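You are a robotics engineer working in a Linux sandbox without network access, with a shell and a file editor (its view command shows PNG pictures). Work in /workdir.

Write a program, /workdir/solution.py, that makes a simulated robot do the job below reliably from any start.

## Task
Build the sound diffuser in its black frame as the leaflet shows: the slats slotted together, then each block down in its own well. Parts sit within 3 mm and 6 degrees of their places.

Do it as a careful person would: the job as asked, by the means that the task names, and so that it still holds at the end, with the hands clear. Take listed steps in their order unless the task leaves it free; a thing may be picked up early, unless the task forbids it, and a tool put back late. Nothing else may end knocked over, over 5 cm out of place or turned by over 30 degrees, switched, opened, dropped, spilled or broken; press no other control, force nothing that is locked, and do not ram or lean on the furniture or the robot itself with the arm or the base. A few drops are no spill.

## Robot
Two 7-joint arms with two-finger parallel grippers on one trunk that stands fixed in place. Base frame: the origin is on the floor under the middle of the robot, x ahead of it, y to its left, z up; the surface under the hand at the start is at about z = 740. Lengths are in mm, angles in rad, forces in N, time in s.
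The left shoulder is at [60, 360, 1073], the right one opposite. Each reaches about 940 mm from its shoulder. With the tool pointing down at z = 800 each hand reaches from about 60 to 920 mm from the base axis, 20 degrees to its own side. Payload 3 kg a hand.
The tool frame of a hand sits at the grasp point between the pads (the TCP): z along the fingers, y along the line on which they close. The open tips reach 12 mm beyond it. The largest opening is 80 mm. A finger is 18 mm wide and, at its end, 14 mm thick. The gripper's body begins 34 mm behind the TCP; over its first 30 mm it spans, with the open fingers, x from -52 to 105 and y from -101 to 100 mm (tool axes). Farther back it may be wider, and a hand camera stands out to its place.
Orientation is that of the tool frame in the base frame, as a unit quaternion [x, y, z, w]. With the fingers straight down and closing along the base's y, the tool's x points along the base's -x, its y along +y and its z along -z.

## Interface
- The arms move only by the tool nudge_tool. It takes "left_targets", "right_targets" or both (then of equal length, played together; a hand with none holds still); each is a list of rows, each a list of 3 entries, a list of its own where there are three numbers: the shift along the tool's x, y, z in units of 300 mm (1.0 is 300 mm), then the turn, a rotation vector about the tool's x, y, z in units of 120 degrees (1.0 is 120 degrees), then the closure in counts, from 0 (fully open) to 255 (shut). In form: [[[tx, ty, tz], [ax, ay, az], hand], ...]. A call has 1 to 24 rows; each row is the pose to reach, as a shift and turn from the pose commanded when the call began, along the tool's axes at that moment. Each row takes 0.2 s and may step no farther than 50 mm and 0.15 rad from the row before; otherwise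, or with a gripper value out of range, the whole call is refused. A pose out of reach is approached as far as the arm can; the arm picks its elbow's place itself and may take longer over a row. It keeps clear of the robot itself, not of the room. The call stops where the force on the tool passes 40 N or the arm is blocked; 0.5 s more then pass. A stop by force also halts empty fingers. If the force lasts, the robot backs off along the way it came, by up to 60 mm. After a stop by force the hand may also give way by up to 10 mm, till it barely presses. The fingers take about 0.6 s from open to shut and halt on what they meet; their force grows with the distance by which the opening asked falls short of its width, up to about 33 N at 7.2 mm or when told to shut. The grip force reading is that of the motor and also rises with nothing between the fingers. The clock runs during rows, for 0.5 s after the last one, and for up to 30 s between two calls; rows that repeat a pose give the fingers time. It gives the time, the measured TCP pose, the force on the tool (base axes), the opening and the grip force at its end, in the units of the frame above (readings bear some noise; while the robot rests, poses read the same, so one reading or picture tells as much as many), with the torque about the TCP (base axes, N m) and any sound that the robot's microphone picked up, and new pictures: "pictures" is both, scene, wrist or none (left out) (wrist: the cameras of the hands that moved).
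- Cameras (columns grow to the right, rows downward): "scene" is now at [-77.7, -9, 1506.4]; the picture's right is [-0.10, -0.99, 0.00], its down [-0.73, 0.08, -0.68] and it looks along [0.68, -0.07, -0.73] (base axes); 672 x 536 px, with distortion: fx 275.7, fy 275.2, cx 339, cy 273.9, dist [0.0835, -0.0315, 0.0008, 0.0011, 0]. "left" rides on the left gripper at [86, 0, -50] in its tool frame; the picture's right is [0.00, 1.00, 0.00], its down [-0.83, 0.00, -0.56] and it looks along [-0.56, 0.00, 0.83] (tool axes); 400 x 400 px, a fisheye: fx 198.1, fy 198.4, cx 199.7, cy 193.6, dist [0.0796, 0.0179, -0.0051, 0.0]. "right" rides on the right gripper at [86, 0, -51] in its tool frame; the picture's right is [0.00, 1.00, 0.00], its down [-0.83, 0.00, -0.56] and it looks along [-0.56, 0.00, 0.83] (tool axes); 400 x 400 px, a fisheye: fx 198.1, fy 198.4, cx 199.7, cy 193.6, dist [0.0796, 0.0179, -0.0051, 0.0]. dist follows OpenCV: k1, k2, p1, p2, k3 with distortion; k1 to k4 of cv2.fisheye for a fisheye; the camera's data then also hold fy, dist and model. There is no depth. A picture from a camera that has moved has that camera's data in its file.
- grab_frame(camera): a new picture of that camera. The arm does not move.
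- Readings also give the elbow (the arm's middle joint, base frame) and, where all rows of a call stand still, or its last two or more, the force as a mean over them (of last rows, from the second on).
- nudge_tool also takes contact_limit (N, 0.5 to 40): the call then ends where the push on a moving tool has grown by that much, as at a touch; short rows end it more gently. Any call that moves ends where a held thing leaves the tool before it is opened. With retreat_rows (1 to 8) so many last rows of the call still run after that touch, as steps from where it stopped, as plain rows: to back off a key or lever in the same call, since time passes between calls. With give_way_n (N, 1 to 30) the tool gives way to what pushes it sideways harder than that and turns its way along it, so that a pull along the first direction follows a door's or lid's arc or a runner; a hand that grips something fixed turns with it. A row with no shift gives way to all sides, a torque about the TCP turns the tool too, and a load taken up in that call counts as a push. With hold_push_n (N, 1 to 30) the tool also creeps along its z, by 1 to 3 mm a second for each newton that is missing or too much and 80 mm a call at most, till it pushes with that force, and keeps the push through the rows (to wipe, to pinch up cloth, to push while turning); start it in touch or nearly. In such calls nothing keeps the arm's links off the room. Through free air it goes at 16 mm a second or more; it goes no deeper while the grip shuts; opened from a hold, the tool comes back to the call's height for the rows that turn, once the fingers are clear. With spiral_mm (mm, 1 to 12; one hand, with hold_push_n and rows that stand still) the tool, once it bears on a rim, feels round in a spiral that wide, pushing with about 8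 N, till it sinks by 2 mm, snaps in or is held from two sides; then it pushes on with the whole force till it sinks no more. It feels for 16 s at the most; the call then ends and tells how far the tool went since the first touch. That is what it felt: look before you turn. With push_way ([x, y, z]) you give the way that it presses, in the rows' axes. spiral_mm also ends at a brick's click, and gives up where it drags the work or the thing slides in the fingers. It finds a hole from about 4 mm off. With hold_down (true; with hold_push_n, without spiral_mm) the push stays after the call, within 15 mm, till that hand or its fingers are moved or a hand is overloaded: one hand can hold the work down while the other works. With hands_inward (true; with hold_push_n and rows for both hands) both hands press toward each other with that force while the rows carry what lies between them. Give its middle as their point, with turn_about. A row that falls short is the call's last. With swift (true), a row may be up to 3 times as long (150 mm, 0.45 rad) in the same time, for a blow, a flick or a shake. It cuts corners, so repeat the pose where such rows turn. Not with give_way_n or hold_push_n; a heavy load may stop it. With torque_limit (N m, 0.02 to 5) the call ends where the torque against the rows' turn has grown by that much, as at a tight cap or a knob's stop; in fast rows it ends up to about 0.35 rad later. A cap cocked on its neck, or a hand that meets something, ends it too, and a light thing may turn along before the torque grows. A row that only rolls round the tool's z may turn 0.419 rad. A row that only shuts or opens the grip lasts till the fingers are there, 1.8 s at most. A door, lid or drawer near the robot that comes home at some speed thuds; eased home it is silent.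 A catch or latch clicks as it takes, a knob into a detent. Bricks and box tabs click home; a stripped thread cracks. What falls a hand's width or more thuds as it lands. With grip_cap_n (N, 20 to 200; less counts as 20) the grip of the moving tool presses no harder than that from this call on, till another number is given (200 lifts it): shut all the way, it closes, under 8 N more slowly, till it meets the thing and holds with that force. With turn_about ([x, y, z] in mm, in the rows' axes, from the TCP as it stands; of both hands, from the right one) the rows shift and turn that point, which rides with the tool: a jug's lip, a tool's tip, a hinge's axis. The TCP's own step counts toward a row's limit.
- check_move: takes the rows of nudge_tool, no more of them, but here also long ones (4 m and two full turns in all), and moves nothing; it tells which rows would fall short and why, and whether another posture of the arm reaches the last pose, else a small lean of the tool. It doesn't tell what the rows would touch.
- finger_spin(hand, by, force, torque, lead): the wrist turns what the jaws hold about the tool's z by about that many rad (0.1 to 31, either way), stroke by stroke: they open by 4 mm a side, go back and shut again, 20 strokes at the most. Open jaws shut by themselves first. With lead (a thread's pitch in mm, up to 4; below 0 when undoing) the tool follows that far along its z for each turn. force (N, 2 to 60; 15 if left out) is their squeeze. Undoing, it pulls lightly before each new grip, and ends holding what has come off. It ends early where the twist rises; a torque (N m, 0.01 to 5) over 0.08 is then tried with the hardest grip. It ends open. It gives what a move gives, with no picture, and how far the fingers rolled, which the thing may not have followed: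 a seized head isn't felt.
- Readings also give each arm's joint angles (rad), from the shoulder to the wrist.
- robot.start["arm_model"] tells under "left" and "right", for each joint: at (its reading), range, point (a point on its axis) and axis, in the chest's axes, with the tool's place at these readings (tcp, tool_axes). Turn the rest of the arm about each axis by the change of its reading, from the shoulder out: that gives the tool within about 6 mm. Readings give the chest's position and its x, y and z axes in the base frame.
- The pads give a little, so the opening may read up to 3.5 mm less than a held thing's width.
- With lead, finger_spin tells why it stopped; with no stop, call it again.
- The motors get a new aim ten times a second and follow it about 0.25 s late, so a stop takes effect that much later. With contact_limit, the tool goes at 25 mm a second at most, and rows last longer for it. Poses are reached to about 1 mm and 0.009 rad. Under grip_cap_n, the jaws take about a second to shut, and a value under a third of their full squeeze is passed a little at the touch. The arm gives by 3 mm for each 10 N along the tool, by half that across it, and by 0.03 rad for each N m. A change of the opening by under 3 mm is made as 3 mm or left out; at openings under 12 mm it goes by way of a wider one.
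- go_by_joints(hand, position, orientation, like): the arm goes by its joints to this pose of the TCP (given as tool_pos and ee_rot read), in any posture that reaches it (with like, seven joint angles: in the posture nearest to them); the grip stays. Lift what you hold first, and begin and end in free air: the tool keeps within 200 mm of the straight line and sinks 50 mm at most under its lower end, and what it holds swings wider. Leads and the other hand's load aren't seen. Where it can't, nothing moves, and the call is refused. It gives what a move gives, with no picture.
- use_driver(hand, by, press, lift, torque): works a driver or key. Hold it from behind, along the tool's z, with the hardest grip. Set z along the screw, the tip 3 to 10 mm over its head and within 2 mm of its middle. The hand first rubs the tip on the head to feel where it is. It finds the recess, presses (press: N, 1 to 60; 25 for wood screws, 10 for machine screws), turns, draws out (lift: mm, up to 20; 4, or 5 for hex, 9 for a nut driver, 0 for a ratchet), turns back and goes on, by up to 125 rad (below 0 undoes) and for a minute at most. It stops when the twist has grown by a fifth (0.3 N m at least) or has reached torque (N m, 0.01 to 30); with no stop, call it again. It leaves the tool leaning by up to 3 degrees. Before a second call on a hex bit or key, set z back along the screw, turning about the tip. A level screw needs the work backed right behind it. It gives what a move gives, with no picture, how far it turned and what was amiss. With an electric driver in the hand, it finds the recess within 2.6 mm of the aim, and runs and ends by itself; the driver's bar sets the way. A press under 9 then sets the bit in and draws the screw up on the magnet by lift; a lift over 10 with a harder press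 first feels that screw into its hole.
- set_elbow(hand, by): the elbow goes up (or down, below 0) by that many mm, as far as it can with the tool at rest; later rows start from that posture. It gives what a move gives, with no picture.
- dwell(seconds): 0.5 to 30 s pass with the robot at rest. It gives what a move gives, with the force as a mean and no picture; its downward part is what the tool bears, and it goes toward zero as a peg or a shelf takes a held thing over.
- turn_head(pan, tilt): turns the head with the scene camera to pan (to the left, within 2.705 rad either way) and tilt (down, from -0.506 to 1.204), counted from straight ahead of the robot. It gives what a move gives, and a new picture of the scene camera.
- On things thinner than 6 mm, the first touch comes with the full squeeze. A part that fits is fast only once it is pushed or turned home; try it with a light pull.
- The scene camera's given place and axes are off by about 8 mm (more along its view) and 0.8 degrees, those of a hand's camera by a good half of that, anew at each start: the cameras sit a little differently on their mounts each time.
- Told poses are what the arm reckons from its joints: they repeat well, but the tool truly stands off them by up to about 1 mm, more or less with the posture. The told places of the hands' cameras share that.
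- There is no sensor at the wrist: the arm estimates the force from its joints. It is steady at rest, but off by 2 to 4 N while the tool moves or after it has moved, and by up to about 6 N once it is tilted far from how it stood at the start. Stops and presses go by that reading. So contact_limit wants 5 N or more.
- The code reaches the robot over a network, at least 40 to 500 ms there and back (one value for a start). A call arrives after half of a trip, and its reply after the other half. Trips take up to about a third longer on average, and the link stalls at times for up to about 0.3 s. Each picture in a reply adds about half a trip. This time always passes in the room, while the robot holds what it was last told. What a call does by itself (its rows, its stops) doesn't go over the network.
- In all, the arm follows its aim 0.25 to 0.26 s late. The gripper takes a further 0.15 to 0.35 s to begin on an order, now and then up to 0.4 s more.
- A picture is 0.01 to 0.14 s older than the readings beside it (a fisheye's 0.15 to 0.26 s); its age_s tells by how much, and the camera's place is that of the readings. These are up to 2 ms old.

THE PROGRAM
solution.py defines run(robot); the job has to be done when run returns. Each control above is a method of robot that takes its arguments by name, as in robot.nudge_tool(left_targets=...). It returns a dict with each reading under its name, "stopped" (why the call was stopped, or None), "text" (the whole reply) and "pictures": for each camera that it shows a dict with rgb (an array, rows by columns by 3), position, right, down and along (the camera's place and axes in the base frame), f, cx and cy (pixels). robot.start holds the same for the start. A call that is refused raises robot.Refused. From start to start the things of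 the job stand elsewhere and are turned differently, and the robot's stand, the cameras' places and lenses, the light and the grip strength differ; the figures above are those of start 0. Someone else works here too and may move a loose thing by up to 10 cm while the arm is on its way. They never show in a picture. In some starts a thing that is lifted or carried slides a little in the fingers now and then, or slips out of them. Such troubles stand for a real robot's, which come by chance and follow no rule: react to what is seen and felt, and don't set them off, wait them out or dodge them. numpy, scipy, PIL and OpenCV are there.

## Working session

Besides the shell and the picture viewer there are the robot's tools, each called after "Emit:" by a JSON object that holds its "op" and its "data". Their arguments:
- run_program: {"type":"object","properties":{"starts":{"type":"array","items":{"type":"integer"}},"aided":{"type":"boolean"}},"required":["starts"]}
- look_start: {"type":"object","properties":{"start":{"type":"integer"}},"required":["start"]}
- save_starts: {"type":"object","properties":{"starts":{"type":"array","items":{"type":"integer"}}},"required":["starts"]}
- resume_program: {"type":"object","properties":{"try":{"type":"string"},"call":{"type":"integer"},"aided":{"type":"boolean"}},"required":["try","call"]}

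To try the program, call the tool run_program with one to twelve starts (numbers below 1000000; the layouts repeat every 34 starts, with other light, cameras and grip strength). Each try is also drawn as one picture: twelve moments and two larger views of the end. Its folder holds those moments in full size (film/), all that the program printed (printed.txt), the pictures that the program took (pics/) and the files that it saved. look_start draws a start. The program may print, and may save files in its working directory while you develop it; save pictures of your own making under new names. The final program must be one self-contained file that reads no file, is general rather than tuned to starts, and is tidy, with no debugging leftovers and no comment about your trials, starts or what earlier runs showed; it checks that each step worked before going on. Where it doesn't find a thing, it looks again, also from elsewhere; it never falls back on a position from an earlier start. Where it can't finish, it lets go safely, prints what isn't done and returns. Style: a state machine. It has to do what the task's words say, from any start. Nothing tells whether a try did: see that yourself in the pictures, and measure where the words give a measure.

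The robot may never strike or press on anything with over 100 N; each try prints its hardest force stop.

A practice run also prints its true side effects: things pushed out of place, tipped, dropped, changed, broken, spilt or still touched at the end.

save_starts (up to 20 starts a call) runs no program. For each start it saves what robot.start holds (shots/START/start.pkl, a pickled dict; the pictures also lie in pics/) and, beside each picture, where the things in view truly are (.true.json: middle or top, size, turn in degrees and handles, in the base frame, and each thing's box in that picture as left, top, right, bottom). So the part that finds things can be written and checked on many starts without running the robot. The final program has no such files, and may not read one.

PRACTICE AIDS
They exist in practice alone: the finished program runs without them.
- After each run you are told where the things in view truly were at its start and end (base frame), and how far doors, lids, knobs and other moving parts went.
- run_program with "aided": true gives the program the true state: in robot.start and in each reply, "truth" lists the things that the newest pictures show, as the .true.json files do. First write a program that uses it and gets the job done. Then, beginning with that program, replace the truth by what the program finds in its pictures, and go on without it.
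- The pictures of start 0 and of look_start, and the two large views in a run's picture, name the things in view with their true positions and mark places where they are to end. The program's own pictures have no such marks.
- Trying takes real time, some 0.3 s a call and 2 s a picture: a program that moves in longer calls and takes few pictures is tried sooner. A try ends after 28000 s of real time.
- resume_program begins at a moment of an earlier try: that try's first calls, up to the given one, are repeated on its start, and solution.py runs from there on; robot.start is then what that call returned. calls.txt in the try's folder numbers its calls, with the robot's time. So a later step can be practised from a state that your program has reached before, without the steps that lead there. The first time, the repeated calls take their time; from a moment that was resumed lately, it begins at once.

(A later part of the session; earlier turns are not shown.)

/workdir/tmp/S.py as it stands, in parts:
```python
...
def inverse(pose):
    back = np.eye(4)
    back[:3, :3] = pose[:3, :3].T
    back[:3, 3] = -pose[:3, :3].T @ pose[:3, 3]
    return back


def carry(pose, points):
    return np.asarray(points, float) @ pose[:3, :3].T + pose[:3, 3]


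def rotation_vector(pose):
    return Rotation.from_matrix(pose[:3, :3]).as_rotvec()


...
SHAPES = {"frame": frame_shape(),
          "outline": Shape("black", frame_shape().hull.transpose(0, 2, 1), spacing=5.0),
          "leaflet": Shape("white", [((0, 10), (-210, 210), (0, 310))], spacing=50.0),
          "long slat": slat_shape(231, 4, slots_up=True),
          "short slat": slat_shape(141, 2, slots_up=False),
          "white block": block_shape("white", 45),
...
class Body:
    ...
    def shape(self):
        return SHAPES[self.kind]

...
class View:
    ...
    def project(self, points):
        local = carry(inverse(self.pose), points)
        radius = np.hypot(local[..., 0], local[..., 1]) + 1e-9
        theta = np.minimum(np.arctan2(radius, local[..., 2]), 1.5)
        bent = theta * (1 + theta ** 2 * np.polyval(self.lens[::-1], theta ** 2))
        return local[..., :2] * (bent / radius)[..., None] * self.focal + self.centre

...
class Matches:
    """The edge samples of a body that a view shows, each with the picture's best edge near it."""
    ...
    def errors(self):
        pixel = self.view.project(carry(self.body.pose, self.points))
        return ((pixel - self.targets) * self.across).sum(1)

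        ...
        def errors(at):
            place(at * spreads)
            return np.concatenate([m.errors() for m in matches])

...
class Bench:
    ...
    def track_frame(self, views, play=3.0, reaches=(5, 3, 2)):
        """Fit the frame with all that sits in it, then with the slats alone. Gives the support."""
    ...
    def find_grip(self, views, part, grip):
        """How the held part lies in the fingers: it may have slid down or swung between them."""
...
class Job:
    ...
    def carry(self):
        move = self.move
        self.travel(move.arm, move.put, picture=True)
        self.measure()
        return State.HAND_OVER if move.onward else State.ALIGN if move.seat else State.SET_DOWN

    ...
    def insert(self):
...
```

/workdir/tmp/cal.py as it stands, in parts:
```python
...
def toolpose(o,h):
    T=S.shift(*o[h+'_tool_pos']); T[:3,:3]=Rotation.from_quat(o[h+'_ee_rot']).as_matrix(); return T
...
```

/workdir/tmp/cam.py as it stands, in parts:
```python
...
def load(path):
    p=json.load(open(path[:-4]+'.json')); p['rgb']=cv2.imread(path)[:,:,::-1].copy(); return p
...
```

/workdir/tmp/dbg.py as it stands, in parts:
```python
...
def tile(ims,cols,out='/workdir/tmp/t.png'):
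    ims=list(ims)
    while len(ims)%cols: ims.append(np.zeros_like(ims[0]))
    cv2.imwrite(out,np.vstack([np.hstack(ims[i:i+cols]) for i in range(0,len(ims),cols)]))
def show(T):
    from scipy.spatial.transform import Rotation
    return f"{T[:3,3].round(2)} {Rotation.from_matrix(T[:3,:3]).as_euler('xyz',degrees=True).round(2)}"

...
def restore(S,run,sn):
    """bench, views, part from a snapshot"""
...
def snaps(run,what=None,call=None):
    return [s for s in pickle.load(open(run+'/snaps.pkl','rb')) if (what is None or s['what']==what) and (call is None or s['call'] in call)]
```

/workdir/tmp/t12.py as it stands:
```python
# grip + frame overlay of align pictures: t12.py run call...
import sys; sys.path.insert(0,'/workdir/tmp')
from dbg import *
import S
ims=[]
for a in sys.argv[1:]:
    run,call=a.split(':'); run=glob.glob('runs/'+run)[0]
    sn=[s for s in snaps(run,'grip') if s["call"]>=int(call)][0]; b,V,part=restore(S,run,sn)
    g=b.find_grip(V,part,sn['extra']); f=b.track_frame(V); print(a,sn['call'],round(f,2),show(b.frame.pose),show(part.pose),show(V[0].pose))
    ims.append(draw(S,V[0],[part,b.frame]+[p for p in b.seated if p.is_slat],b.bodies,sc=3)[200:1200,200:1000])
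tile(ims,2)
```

View /workdir/tmp/t.png

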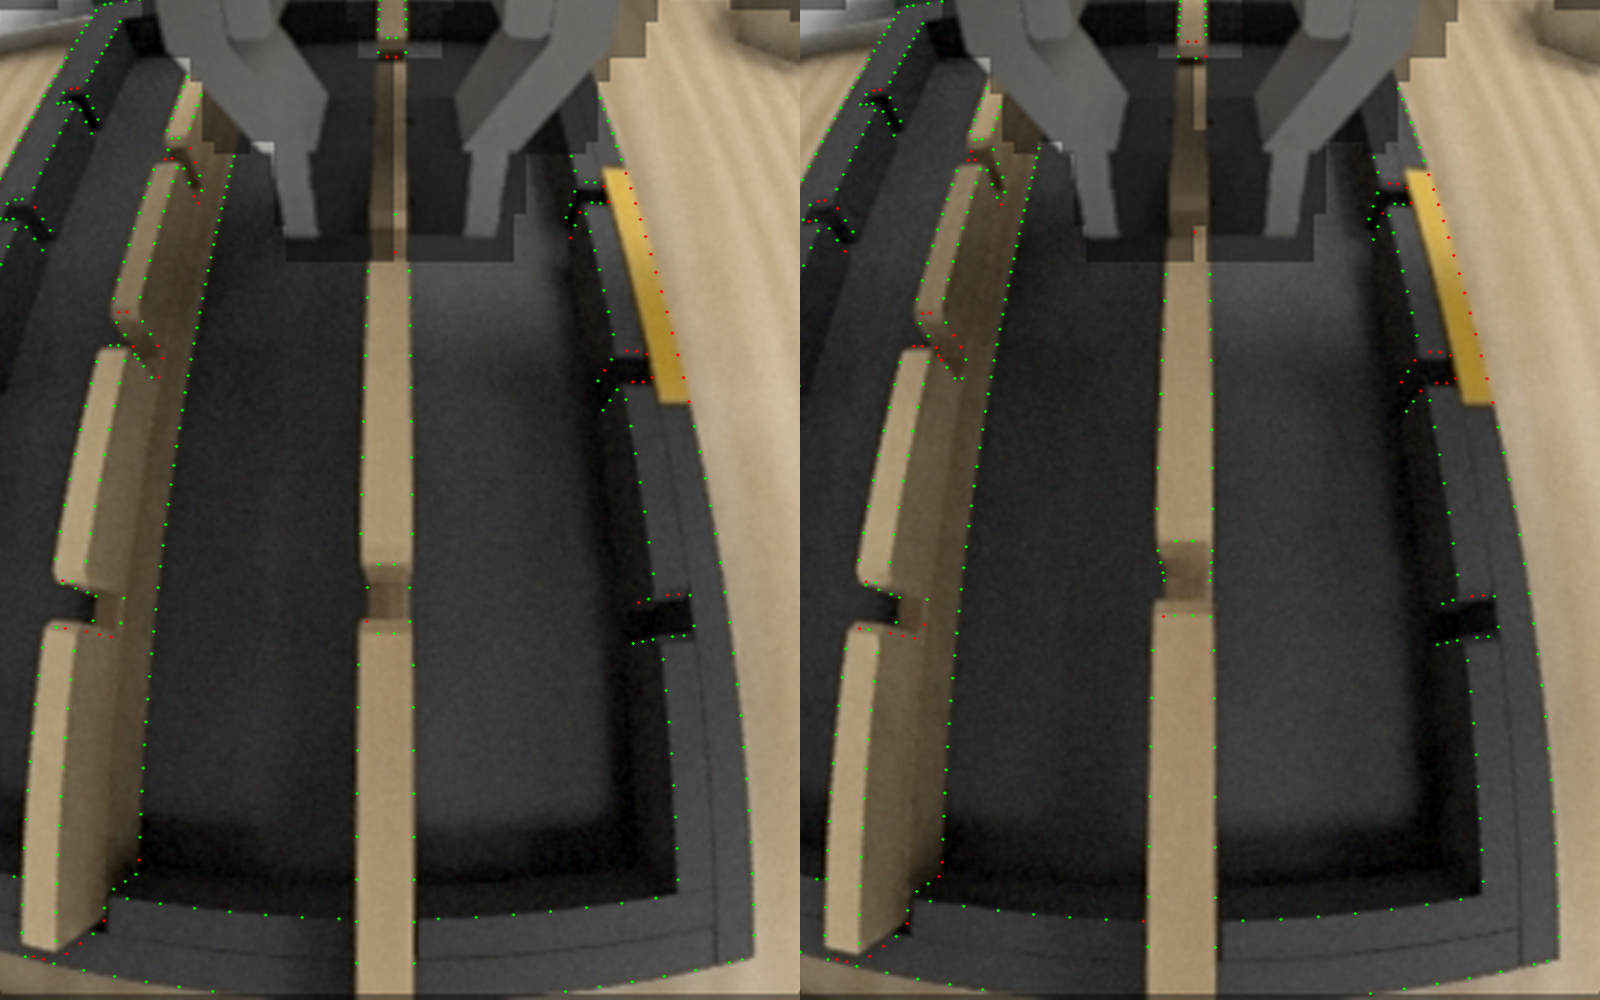

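```bash
cd /workdir && cat > tmp/t13.py <<'E'
# rectified top view at rim height: t13.py run:call...
import sys; sys.path.insert(0,'/workdir/tmp')
from dbg import *
import S
ims=[]
for a in sys.argv[1:]:
    run,call,y0=a.split(':'); run=glob.glob('runs/'+run)[0]; y0=float(y0)
    sn=[s for s in snaps(run,'frame') if s["call"]>=int(call)][0]; b,V,part=restore(S,run,sn)
    f=b.track_frame(V); print(a,sn['call'],round(f,2),show(b.frame.pose),show(V[0].pose))
    k=9; xs=np.arange(-82,82,1/k); ys=np.arange(y0-16,y0+16,1/k); X,Y=np.meshgrid(xs,ys)
    P=S.carry(b.frame.pose,np.stack([X,Y,np.full_like(X,33)],-1)); u=V[0].project(P).astype(np.float32)
    im=cv2.remap(V[0].rgb,u,None,cv2.INTER_CUBIC); im=(255*np.clip(im/200,0,1)**.5).astype(np.uint8)[:,:,::-1].copy()
    for x in (-77.5,-71,-65,-25.8,-19.2,19.2,25.8,65,71,77.5):
        for yy in range(0,im.shape[0],12): cv2.circle(im,(int((x+82)*k),yy),1,(0,255,0),-1)
    for y in (110,116,122.5):
        for xx in range(0,im.shape[1],12): cv2.circle(im,(xx,int((np.sign(y0)*y-y0+16)*k)),1,(0,255,0),-1)
    ims.append(im)
tile(ims,1)
E
rm -f tmp/t.png; python3 tmp/t13.py 013_start36:121:112 013_start36:118:112 013_start36:81:112 013_start36:78:112
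```

```text
013_start36:121:112 121 0.85 [661.06  10.54 740.16] [-0.04  0.07 -0.01] [637.57  86.18 864.4 ] [154.92   0.4   -0.27]
013_start36:118:112 118 0.89 [660.74  10.45 740.08] [ 0.01  0.1  -0.02] [638.77  86.38 955.9 ] [154.91   0.4   -0.27]
013_start36:81:112 81 0.74 [661.28  10.18 740.11] [-0.04  0.03 -0.15] [681.89  94.18 848.94] [145.05   0.17   0.14]
013_start36:78:112 78 0.85 [660.93  10.95 740.05] [ 0.04  0.03 -0.07] [683.28  95.59 940.34] [145.03   0.17  -0.37]
```

View /workdir/tmp/t.png

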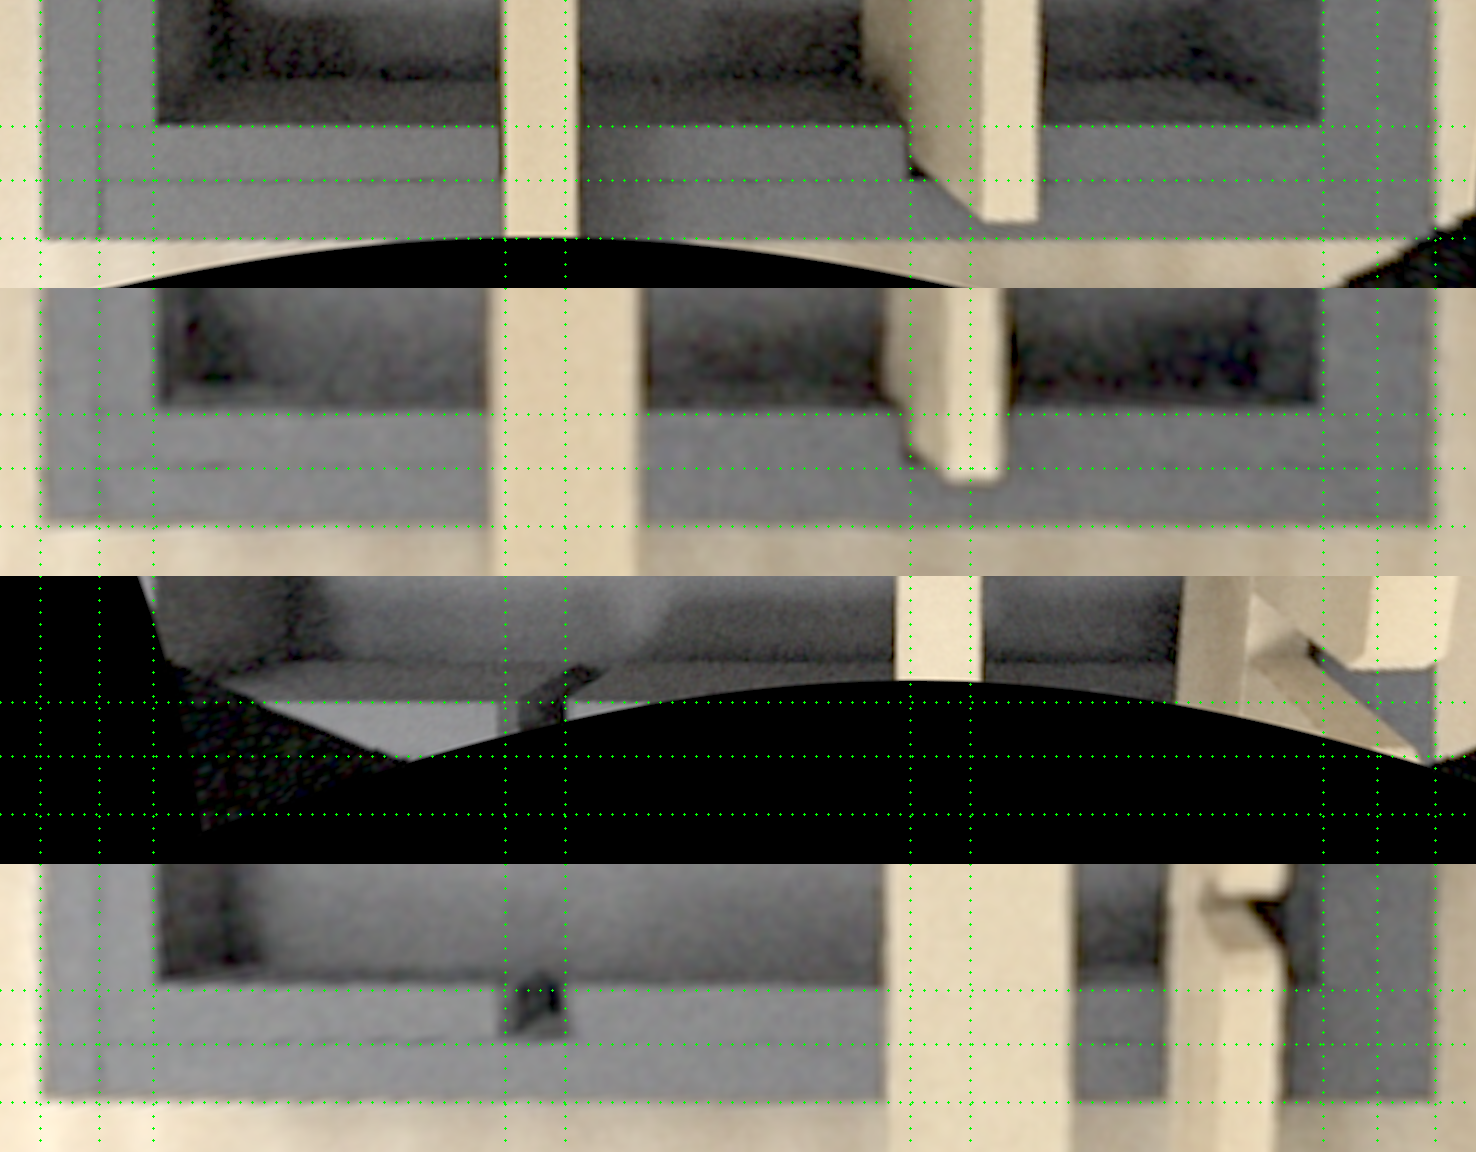

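```bash
cd /workdir && awk '/^#157 /,/^#243 /' runs/013_start34/log.txt | grep -v '^#' | cut -c1-150 | grep -E 'grip|frame|touch 22|touch 14|==' | head -50; for r in runs/01[0-3]_*; do grep -B4 -A2 -E 'end at \[ *-?[0-9.]+ +-?[0-9.]+ +([3-9]|[0-9][0-9])\.' $r/log.txt | grep -E 'touch (22|14|8)|grip' | cut -c1-110 | sed "s|^|${r#runs/}|"; done | grep -vE '013_start3[46]' | head -70
```

```text
   frame 0.91 [610.4 -40.7 739.6][-0.  -0.1  0.1]
== left short slat, column 1 from [540.  255.5 757.3][ 0.1  0.  89.8] to [610.3  26.8 771.6][-0.  -0.1  0.1] grip [0. 0. 9.][  0.  -0. 180.] cost 0.7 
   grip 0.82 part moved in tool [-1.1 -0.9 -0.7][-0.1  0.3  0.4]
   frame 0.79 [610.  -38.8 739.7][-0.1 -0.1 -0.1]
   grip 0.67 part moved in tool [ 0.4 -0.3 -2.7][-0.  -0.9  0. ]
   frame 0.75 [609.3 -38.4 739.4][-0.1 -0.  -0.2]
   touch 14 free short of end [ 0.7 -0.3 -0. ] F [2.7, -3.1, 0.7] T [0.35, 0.32, 0.08]
   touch 22 free short of end [ 0.9 -0.3  6.9] F [-3.9, 2.4, 16.1] T [0.08, 0.44, 0.21]
   grip 0.73 part moved in tool [-0.   0.4 -0. ][ 0.1 -0.  -0. ]
   frame 0.77 [609.3 -38.  739.2][-0.   0.1 -0.1]
   touch 14 free short of end [ 0.8 -0.4  1.3] F [2.4, -4.2, 2.4] T [0.12, 0.15, 0.13]
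   touch 22 free short of end [ 0.7 -0.4  6.9] F [-3.7, 0.2, 15.5] T [0.09, 0.33, 0.0]
   grip 0.68 part moved in tool [0.1 0.1 0.3][ 0.1 -0.1 -0. ]
   frame 0.78 [609.3 -37.2 739. ][-0.1  0.1 -0. ]
   touch 14 free short of end [ 0.2 -0.6  0.9] F [0.6, -3.4, 1.0] T [0.07, 0.12, 0.09]
   touch 22 free short of end [ 0.6 -0.7  6.7] F [-3.1, -0.3, 15.9] T [0.21, 0.18, 0.02]
   grip 0.73 part moved in tool [-0.1 -0.1 -0.4][ 0.1 -0.5  0.1]
   frame 0.78 [609.2 -35.7 739. ][-0.1  0.1  0.1]
   touch 14 free short of end [1.  0.2 1.2] F [4.2, -0.2, 2.7] T [0.09, 0.07, 0.01]
   touch 22 free short of end [ 1.  -0.   7.3] F [0.3, 2.6, 15.1] T [0.08, 0.44, 0.2]
   grip 0.73 part moved in tool [-0.1  0.1  0.1][ 0.1 -0.  -0.1]
   frame 0.74 [608.5 -35.8 739.3][-0.1  0.2  0.3]
   touch 14 free short of end [ 0.9 -0.9  1.1] F [2.2, -3.1, 1.6] T [-0.06, 0.04, 0.17]
   touch 22 free short of end [ 1.  -0.8  6.8] F [-3.4, -1.6, 15.1] T [0.14, 0.34, 0.21]
   grip 0.73 part moved in tool [ 0.2  0.1 -0. ][ 0.1 -0.1  0. ]
   frame 0.77 [607.8 -34.4 739.3][-0.   0.   0.5]
   touch 14 free short of end [1.1 0.  0.3] F [0.9, -0.9, 1.0] T [0.23, 0.09, 0.12]
   touch 22 free short of end [ 0.8 -0.3  6.9] F [-3.3, 1.9, 13.9] T [0.13, 0.28, 0.11]
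   grip 0.7 part moved in tool [ 0.  -0.2 -0.6][ 0.1 -0.1  0. ]
   frame 0.76 [607.9 -34.4 739. ][-0.1  0.1  0.5]
   touch 14 STOP short of end [ 0.5 -0.  26.1] F [1.0, -0.5, -0.3] T [0.14, 0.07, 0.02]
   grip 0.71 part moved in tool [-0.  -0.1  0. ][ 0.1  0.1 -0.1]
   frame 0.76 [608.3 -34.1 739.3][-0.1  0.2  0.5]
   touch 14 free short of end [0.3 0.5 0.2] F [0.8, -0.1, 2.6] T [0.21, 0.01, 0.03]
   touch 22 free short of end [0.6 0.3 7.7] F [-3.8, 4.1, 15.4] T [0.29, 0.03, 0.14]
   grip 0.78 part moved in tool [-0.4  0.   2.4][ 0.  -0.1  0.1]
   frame 0.88 [608.5 -35.1 740. ][-0.  -0.   0.4]
== left short slat, column 1 from [388.8 226.  754. ][-0.   0.   0.4] to [608.   32.4 771.9][-0.  -0.   0.4] grip [0. 0. 9.][ 0. -0.  0.] cost 0.3 ope
   grip 0.77 part moved in tool [-0.1  1.2  1.4][-0.  -0.1  0.1]
   frame 0.88 [608.6 -34.9 739.8][-0.1 -0.   0.4]
   grip 0.82 part moved in tool [ 0.7  0.2 -0.5][0.  0.1 0.2]
   frame 0.8 [608.4 -34.5 739.7][-0.1 -0.1  0.4]
   touch 14 free short of end [-0.2  0.3 -0.2] F [0.8, -0.5, -0.6] T [0.0, 0.18, 0.09]
   touch 22 free short of end [-0.3  0.2  2.5] F [-1.8, 0.6, 8.0] T [0.23, 0.11, 0.09]
010_start2   grip 0.75 part moved in tool [ 0.4 -0.  -0. ][-0.   0.6 -0. ]
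010_start2   touch 14 STOP short of end [ 1.4 -1.1 20.1] F [-0.2, 0.1, 2.1] T [0.05, -0.16, -0.12]
010_start2   grip 0.72 part moved in tool [0.6 0.1 0.5][-0.   4.8 -0.1]
010_start2   touch 14 STOP short of end [ 1.3 -0.7 18.8] F [0.7, 1.1, 4.3] T [-0.11, -0.15, 0.02]
010_start2   grip 0.75 part moved in tool [0.6 0.  2.6][-0.   9.3  0.1]
010_start2   touch 14 STOP short of end [ 1.1 -0.8 15.7] F [-0.8, 1.2, 1.1] T [-0.27, -0.14, 0.17]
010_start2   grip 0.75 part moved in tool [-3.9  0.2 -3.3][ 0.1  4.  -0.1]
010_start2   touch 14 STOP short of end [ 1.4 -1.2 20.7] F [0.6, 2.4, 3.6] T [-0.24, -0.23, 0.07]
010_start2   grip 0.72 part moved in tool [ 0.  -0.4 -0.1][ 0.1  3.2 -0.1]
010_start2   touch 14 STOP short of end [ 1.1 -0.8 20.6] F [0.1, 0.9, 0.4] T [0.09, -0.29, -0.06]
010_start2   grip 0.64 part moved in tool [-0.9  0.5 -1.7][0.1 1.4 0. ]
010_start2   touch 14 STOP short of end [ 1.3 -0.6 22.3] F [-1.9, 0.6, 1.4] T [-0.12, -0.4, 0.07]
010_start2   grip 0.64 part moved in tool [-0.3 -0.1 -0.6][ 0.   0.8 -0. ]
010_start2   touch 14 STOP short of end [ 0.8 -1.3 23. ] F [-2.9, 1.6, 3.3] T [-0.06, -0.51, 0.02]
010_start2   grip 0.6 part moved in tool [ 0.2 -0.  -0.2][ 0.   0.5 -0. ]
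010_start2   touch 14 STOP short of end [ 1.1 -0.3 23.2] F [1.1, 0.4, 2.4] T [-0.02, -0.12, 0.05]
010_start2   grip 0.8 part moved in tool [ 0.5  0.4 -0.3][0.  0.3 0. ]
010_start2   touch 14 STOP short of end [ 0.3 -0.5 20.7] F [0.9, 0.1, 1.2] T [0.1, -0.15, -0.07]
010_start2   grip 0.77 part moved in tool [ 0.6 -0.6  2.1][-0.1  6.7  0.1]
010_start2   touch 14 STOP short of end [ 0.6 -0.7 18.5] F [1.7, 0.1, 3.2] T [-0.1, -0.27, -0.11]
010_start2   grip 0.75 part moved in tool [-1.4  0.3 -1.7][ 0.   4.1 -0. ]
010_start2   touch 14 STOP short of end [ 0.  -1.  20.1] F [0.6, 0.0, 2.3] T [-0.11, -0.13, 0.0]
010_start2   grip 0.75 part moved in tool [-0.4  0.1 -0.1][ 0.1  4.3 -0.1]
010_start2   touch 14 STOP short of end [ 0.6 -0.7 20.5] F [1.2, 0.7, 2.3] T [-0.09, -0.12, 0.01]
010_start2   grip 0.67 part moved in tool [-0.3 -0.3 -1.6][ 0.1  3.4 -0.1]
010_start2   touch 14 STOP short of end [ 0.1 -0.6 21.6] F [0.3, 0.8, 1.0] T [-0.03, -0.19, -0.04]
010_start2   grip 0.54 part moved in tool [-0.8  0.3 -0.7][0.  1.3 0. ]
010_start2   touch 14 STOP short of end [-0.4 -0.4 22.7] F [-0.8, 0.9, 3.7] T [0.0, -0.27, -0.01]
010_start2   grip 0.61 part moved in tool [ 0.  -0.  -0.6][ 0.   1.1 -0. ]
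010_start2   touch 14 STOP short of end [-0.3  0.1 22.8] F [-0.2, 1.3, 0.7] T [-0.22, -0.14, -0.06]
010_start2   grip 0.62 part moved in tool [-0.  -0.1 -0.6][ 0.   0.9 -0. ]
010_start2   touch 14 STOP short of end [-0.6 -0.5 23.6] F [-0.1, 0.6, 2.1] T [-0.09, -0.21, 0.14]
010_start2   grip 0.71 part moved in tool [ 2.3 -0.  -0.3][-0.   0.1 -0. ]
010_start2   touch 14 STOP short of end [ 1.5 -0.3 21.1] F [1.0, -0.3, 1.0] T [-0.2, -0.18, -0.15]
010_start2   grip 0.69 part moved in tool [ 3.5  0.2 -1.7][-0.   1.8 -0.1]
010_start2   touch 14 STOP short of end [ 1.4 -0.7 22.1] F [1.0, -0.8, 3.2] T [0.06, -0.13, -0.21]
010_start2   grip 0.71 part moved in tool [ 1.3 -0.  -0.1][0.  3.3 0.1]
010_start2   touch 14 STOP short of end [ 1.6 -0.5 21. ] F [2.0, 1.4, -0.1] T [-0.16, 0.17, -0.07]
010_start2   grip 0.61 part moved in tool [-0.5 -0.2  2.8][-0.   6.5  0. ]
010_start2   touch 14 STOP short of end [ 2.1 -0.7 18.7] F [0.8, 0.6, 2.1] T [-0.02, -0.07, -0.06]
010_start2   grip 0.68 part moved in tool [-6.7 -0.1 -0.7][-0.1  3.3  0. ]
010_start2   touch 14 STOP short of end [ 1.1  0.2 21.2] F [1.0, 0.2, 0.8] T [0.01, -0.04, 0.04]
010_start2   grip 0.65 part moved in tool [-1.4  0.2 -1.5][ 0.   1.7 -0. ]
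010_start2   touch 14 STOP short of end [ 1.5 -0.9 23.6] F [1.8, -1.3, 0.4] T [-0.01, -0.01, -0.03]
010_start2   grip 0.75 part moved in tool [ 0.  -0.2  1.5][ 0.1  1.8 -0.1]
010_start2   touch 14 STOP short of end [ 1.4 -0.1 22.2] F [1.8, -0.4, 0.9] T [-0.05, -0.07, -0.08]
010_start2   grip 0.71 part moved in tool [-0.5  0.  -0.6][ 0.1  2.6 -0. ]
010_start2   touch 14 STOP short of end [ 1.9 -0.8 22.6] F [2.6, 0.2, 3.0] T [-0.1, 0.0, 0.04]
010_start2   grip 0.75 part moved in tool [0.9 0.1 0.8][-0.   2.4  0.1]
010_start2   touch 14 STOP short of end [ 1.3 -1.5 19. ] F [1.4, 1.0, 1.9] T [-0.2, -0.06, 0.13]
010_start2   grip 0.81 part moved in tool [-0.2 -0.3  1.9][ 0.   7.2 -0. ]
010_start2   touch 14 STOP short of end [ 2.1 -1.4 16.1] F [0.1, -0.3, 0.4] T [0.0, -0.08, 0.14]
010_start2   grip 0.72 part moved in tool [-1.5  0.4 -3.2][0.  4.1 0. ]
010_start2   touch 14 STOP short of end [ 2.8 -1.3 20. ] F [-0.4, -1.1, 1.0] T [0.06, -0.22, 0.07]
010_start2   grip 0.62 part moved in tool [0.9 0.  0.4][ 0.1  2.7 -0.1]
010_start2   touch 14 STOP short of end [ 2.4 -2.  19.1] F [2.1, 1.7, 2.5] T [-0.16, -0.09, 0.13]
010_start2   grip 0.64 part moved in tool [-0.9 -0.1  1.8][-0.   7.1  0. ]
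010_start2   touch 14 STOP short of end [ 2.5 -1.2 17.7] F [2.5, 1.2, 2.0] T [-0.21, -0.26, 0.23]
010_start2   grip 0.6 part moved in tool [-0.4 -0.  -3.2][-0.  -6.6 -0. ]
010_start2   touch 14 STOP short of end [ 2.9 -1.6 20.5] F [1.0, -0.1, 0.3] T [-0.1, 0.03, 0.1]
010_start2   grip 0.64 part moved in tool [0.6 0.3 2.2][0.1 7.3 0. ]
010_start2   touch 14 STOP short of end [ 3.5 -1.7 17.9] F [1.3, 0.7, 0.4] T [0.0, 0.0, 0.12]
010_start2   grip 0.61 part moved in tool [-0.5  0.  -4.5][-0.  -8.9  0. ]
010_start2   touch 14 STOP short of end [ 2.6 -1.1 21.9] F [1.4, 0.1, 0.5] T [-0.1, 0.11, 0.07]
010_start2   grip 0.78 part moved in tool [ 2.   0.2 -0.1][0.  0.6 0. ]
010_start2   touch 14 STOP short of end [ 0.6 -0.7 20.1] F [0.7, -0.2, 1.3] T [0.01, 0.13, 0.02]
010_start2   grip 0.67 part moved in tool [ 2.4 -0.  -1.4][-0.   2.8 -0.1]
010_start2   touch 14 STOP short of end [ 0.6 -0.4 22.1] F [1.0, 0.3, 2.2] T [-0.16, -0.06, 0.04]
010_start2   grip 0.76 part moved in tool [-2.5 -0.   3.1][0.1 5.8 0. ]
010_start2   touch 14 STOP short of end [ 1.5  0.  18.9] F [0.9, -0.4, 3.6] T [-0.12, -0.22, -0.09]
```

```bash
cd /workdir && cat > tmp/gs.py <<'E'
# held-part estimates against the grip that the grasp itself gave (true heights), for first moves from the trays
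import sys; sys.path.insert(0,'/workdir/tmp')
from dbg import *
import S,re
from cal import toolpose
def cases(kinds):
  for run in sorted(glob.glob('runs/01[1-9]_*'))+sorted(glob.glob('runs/02*')):
    try: st,C=pickle.load(open(run+'/calls.pkl','rb'))
    except: continue
    log=open(run+'/log.txt').read(); SN=snaps(run,'grip')
    for m in re.finditer(r'== (\w+) (\w+ (slat|block)), .*? from (\[.*?\])\[(.*?)\].*?(?=\n==|\Z)',log,re.S):
        if m[3] not in kinds or 'TROUBLE' in m[0] : continue
        e=np.array(m[5].split(),float); z=float(m[4][1:-1].split()[2]); h=S.SHAPES[m[2]].size[2]
        if abs((e[0]+90)%180-90)>1 or abs(e[1])>1: continue
        c=int(re.search(r'#(\d+) t\d+ CARRY',m[0])[1]); end=int(re.search(r'#(\d+) t\d+ INSERT',m[0])[1])
        sn=[s for s in SN if c<=s['call']<=end]; tool=toolpose(C[c-1][2],m[1])
        g0=sn[0]['extra']; P=tool@S.inverse(g0); true=744+h/2 if z>741+h/2-1 else 740+h/2
        ends=re.findall(r'end at \[(.*?)\]',m[0])
        yield run,m[2],sn,g0,true-P[2,3],len(ends)
if __name__=='__main__':
  rows=[]
  for run,kind,sn,g0,dz,n in cases(sys.argv[1:]):
    g=g0; out=[]
    for s in sn[:2]:
        b,V,part=restore(S,run,s); g=b.find_grip(V,part,g); T=V[0].tool
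        A,B=T@S.inverse(g),T@S.inverse(g0); sg=np.sign(g0[0,0]+1e-9)
        out+=[(S.inverse(B)@A)[0,3]*sg,A[2,3]-B[2,3]-dz,np.degrees(S.rotation_vector(S.inverse(g)@g0)[1]) if 0 else np.degrees(S.rotation_vector(S.inverse(g)@g0)[1])]
    rows.append((kind,out)); 
    if np.abs(out).max()>3 or n>1: print(run[5:],sn[0]['call'],kind,round(dz,1),np.array(out),n)
  for k in sorted({r[0] for r in rows}):
    a=np.array([r[1] for r in rows if r[0]==k]); print(k,len(a),'median',np.median(a,0),'mad',1.48*np.median(abs(a-np.median(a,0)),0),'sd',a.std(0))
E
python3 tmp/gs.py slat
```

```text
011_start10 166 short slat -1.1 [ 3.52  0.36  0.11  3.66 -0.59  0.6 ] 1
011_start2 96 short slat 1.1 [ 3.53 -1.17  0.11  3.71 -1.44  0.17] 1
012_start20 44 long slat -0.3 [-1.38 -3.79  2.39 -1.19 -3.62  2.4 ] 1
012_start20 89 short slat 0.5 [ 3.36 -0.74  0.06  3.41 -0.49  0.18] 2
012_start4 76 long slat 1.0 [0.78 0.31 0.61 0.99 0.37 0.6 ] 2
012_start4 141 short slat 0.3 [-1.56 -2.18  1.45 -1.93 -3.14  0.54] 1
012_start8 87 short slat 0.4 [ 1.35 -0.24  0.64  1.18 -2.12  3.84] 1
012_start8 102 short slat -0.1 [ 1.15 -4.94 -2.14  1.31 -6.21 -2.58] 1
013_start34 250 short slat 0.5 [-0.41  0.77  1.32 -0.17  1.67  1.7 ] 2
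013_start36 78 long slat 1.8 [ 1.87 -0.49  0.1   1.69 -0.32  0.51] 2
013_start41 42 long slat 0.3 [ 0.14 -4.14  0.7   0.41 -4.01  0.74] 1
long slat 19 median [ 0.49 -0.29  0.16  0.48 -0.22  0.13] mad [0.58 0.61 0.36 0.53 0.62 0.24] sd [0.67 1.29 0.59 0.8  1.23 0.57]
short slat 41 median [ 0.89 -0.77  0.15  0.94 -0.59  0.25] mad [1.74 0.66 0.25 1.64 0.89 0.27] sd [1.52 0.99 0.52 1.49 1.31 0.79]
```

```bash
cd /workdir && rm -f tmp/t.png; sed -i 's/\[200:1200,200:1000\]/[0:1200,250:950]/' tmp/t12.py; python3 tmp/t12.py 013_start34:163 013_start34:166
```

```text
013_start34:163 166 0.78 [609.96 -38.83 739.68] [-0.11 -0.14 -0.15] [609.23  28.46 883.81] [-0.14 -0.43 -0.  ] [698.44  24.82 943.88] [145.79  -0.56 -89.68]
013_start34:166 166 0.78 [609.96 -38.83 739.68] [-0.11 -0.14 -0.15] [609.23  28.46 883.81] [-0.14 -0.43 -0.  ] [698.44  24.82 943.88] [145.79  -0.56 -89.68]
```

View /workdir/tmp/t.png

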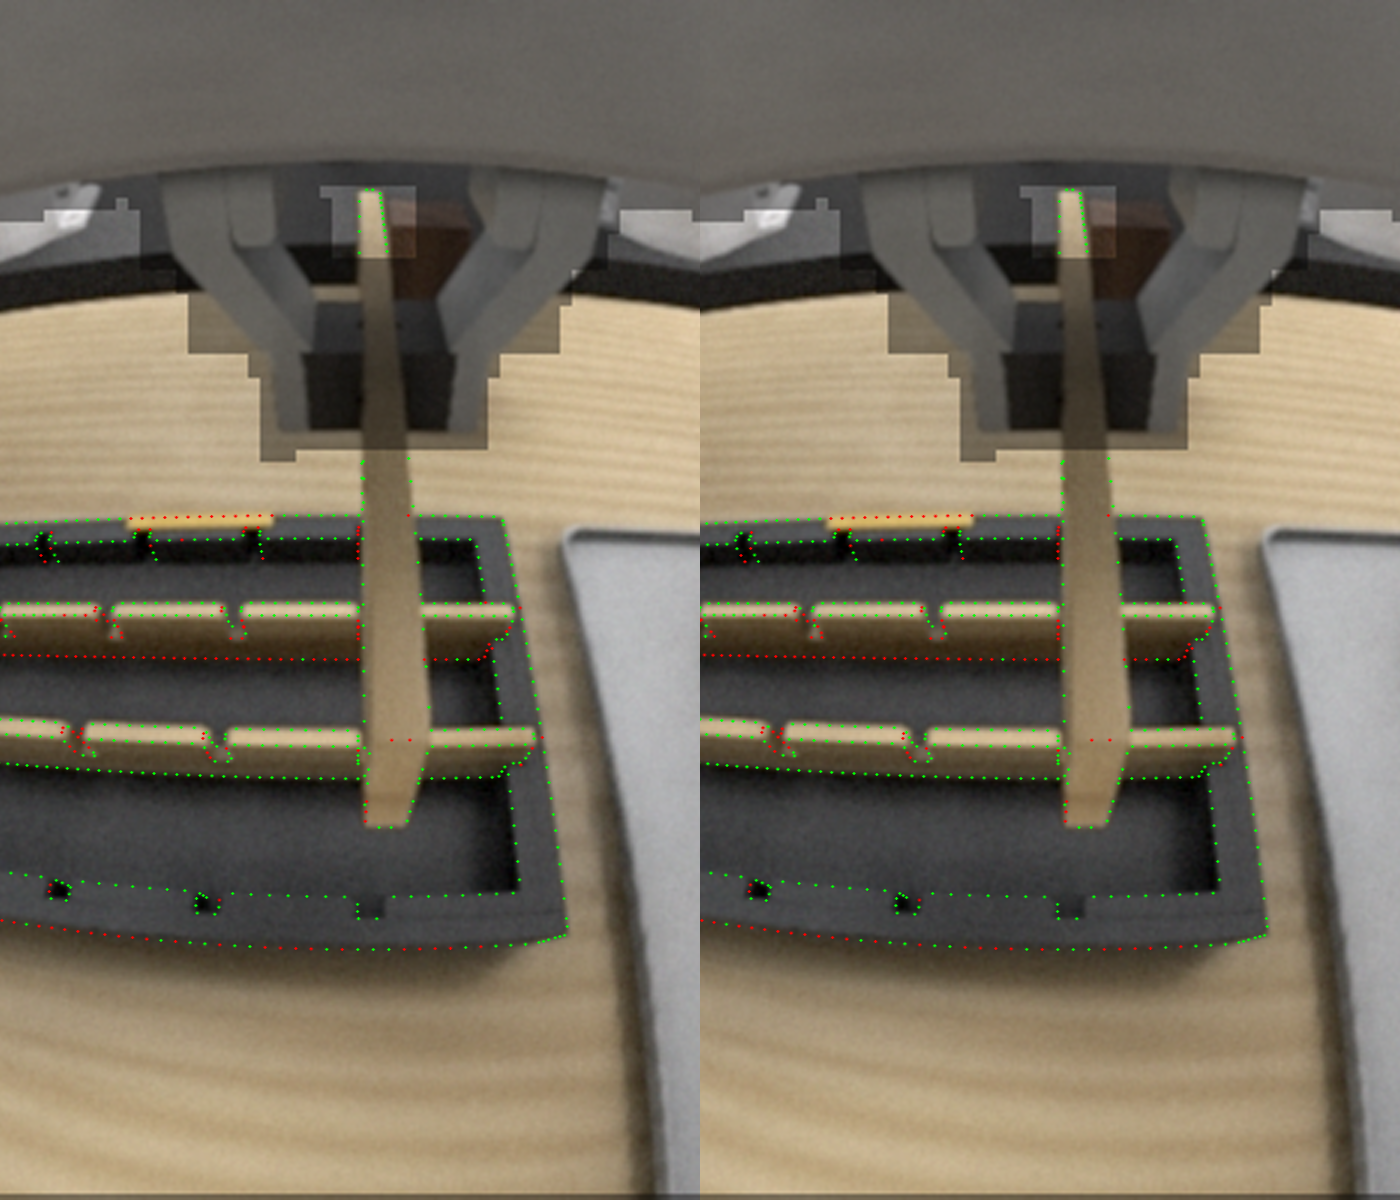

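```bash
cd /workdir && rm -f tmp/t.png; python3 tmp/t12.py 013_start34:168 013_start34:173
```

```text
013_start34:168 169 0.75 [609.27 -38.43 739.41] [-0.07 -0.01 -0.16] [610.51  29.16 808.76] [-0.18  0.41 -0.01] [699.04  25.72 865.98] [145.79  -0.54 -89.66]
013_start34:173 174 0.77 [609.28 -38.   739.23] [-0.05  0.07 -0.06] [609.63  29.2  805.9 ] [ 0.26  0.11 -0.2 ] [697.72  25.21 863.57] [146.18  -0.22 -89.83]
```

View /workdir/tmp/t.png

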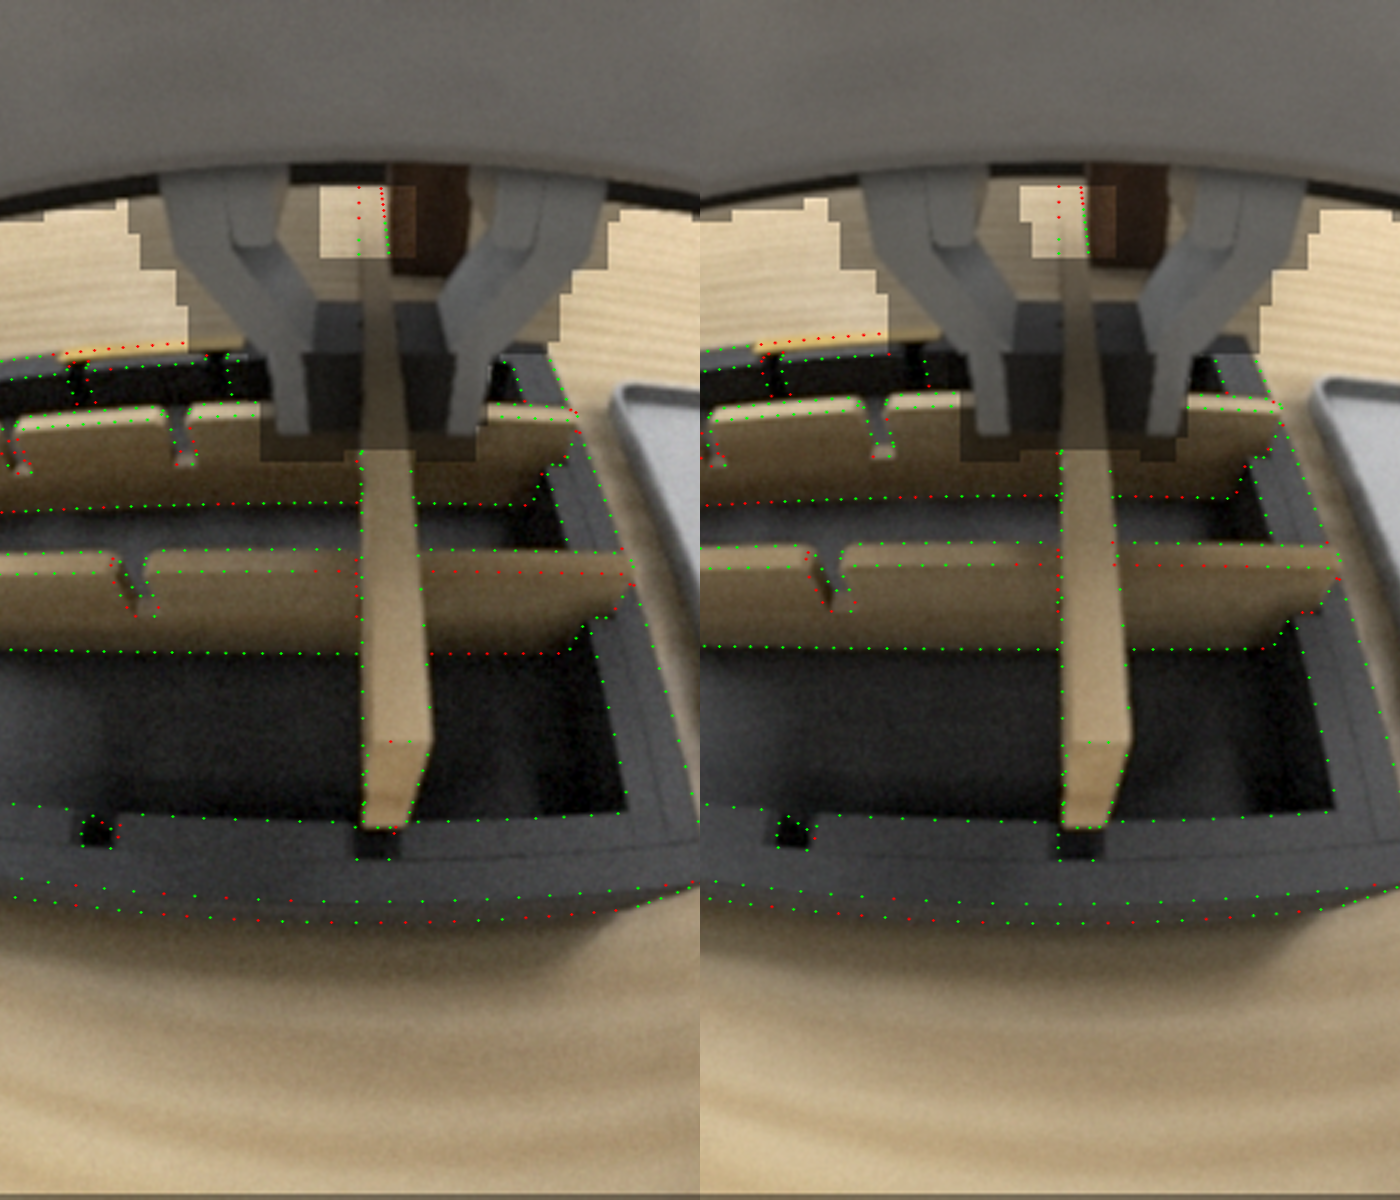

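```bash
cd /workdir && cat > tmp/geo.py <<'E'
import sys; sys.path.insert(0,'/workdir/tmp')
from dbg import *
import S, collections
R=collections.defaultdict(list)
for run in sorted(glob.glob('runs/01[23]_*')):
    if '54' in run: continue
    for sn in snaps(run,'frame')[3:40]:
        if len(sn['views'])>1 or sn['views'][0][1][2,3]>860 or sum(p is not None for p in sn['seats'])>5: continue
        b,V,_=restore(S,run,sn); b.track_frame(V)
        for body in [b.frame]+[p for p in b.seated]:
            m=S.Matches(V[0],body,b.bodies,4); e=-m.errors()/m.scale
            for p,x,st,sc,cr in zip(m.points,e,m.strengths,m.scale,m.crease):
                if st<0.3 or sc<1.3 or cr: continue
                a=np.abs(p).round(1)
                if body.kind=='frame':
                    if 65<a[0]<71 and round(abs((a[1]%45)-22.5),1)==3.3: k=('notch side',p[2])
                    elif 110<a[1]<116 and round(abs(a[0]-22.5),1)==3.3: k=('notch side (short wall)',p[2])
                    elif p[2]==33 and (a[0] in (65,71,77.5)): k=('x',a[0])
                    elif p[2]==33 and (a[1] in (110,116,122.5)): k=('y',a[1])
                    else: continue
                elif round(abs((a[0]%45)-22.5),1)==3.3: k=(body.kind,'slot',int(p[2]//5*5))
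                elif a[0]==body.shape.size[0]/2: k=(body.kind,'end')
                elif p[2]==14: k=(body.kind,'top')
                else: continue
                R[k].append(x)
for k in sorted(R,key=str):
    if len(R[k])>10: print(k,len(R[k]),np.percentile(R[k],[25,50,75]))
E
python3 tmp/geo.py
```

```text
('long slat', 'end') 291 [-0.8  -0.34 -0.04]
('long slat', 'slot', 0) 236 [-0.16  0.09  0.46]
('long slat', 'slot', 10) 680 [-0.7  -0.12  0.33]
('long slat', 'slot', 5) 273 [0.01 0.24 0.66]
('long slat', 'top') 2192 [-0.02  0.04  0.16]
('notch side (short wall)', np.float64(33.0)) 127 [-0.64 -0.35  0.  ]
('notch side', np.float64(33.0)) 387 [-0.52 -0.15  0.24]
('short slat', 'end') 131 [-0.62 -0.38 -0.09]
('short slat', 'slot', -10) 11 [-1.76 -0.16  0.29]
('short slat', 'slot', -5) 15 [-1.56 -0.03  0.29]
('short slat', 'top') 719 [-0.03  0.03  0.11]
('x', np.float64(65.0)) 901 [0.17 0.31 0.49]
('x', np.float64(71.0)) 172 [-0.04  0.13  0.3 ]
('x', np.float64(77.5)) 807 [0.06 0.11 0.17]
('y', np.float64(110.0)) 59 [0.1  0.21 0.29]
('y', np.float64(122.5)) 558 [0.19 0.34 0.61]
```

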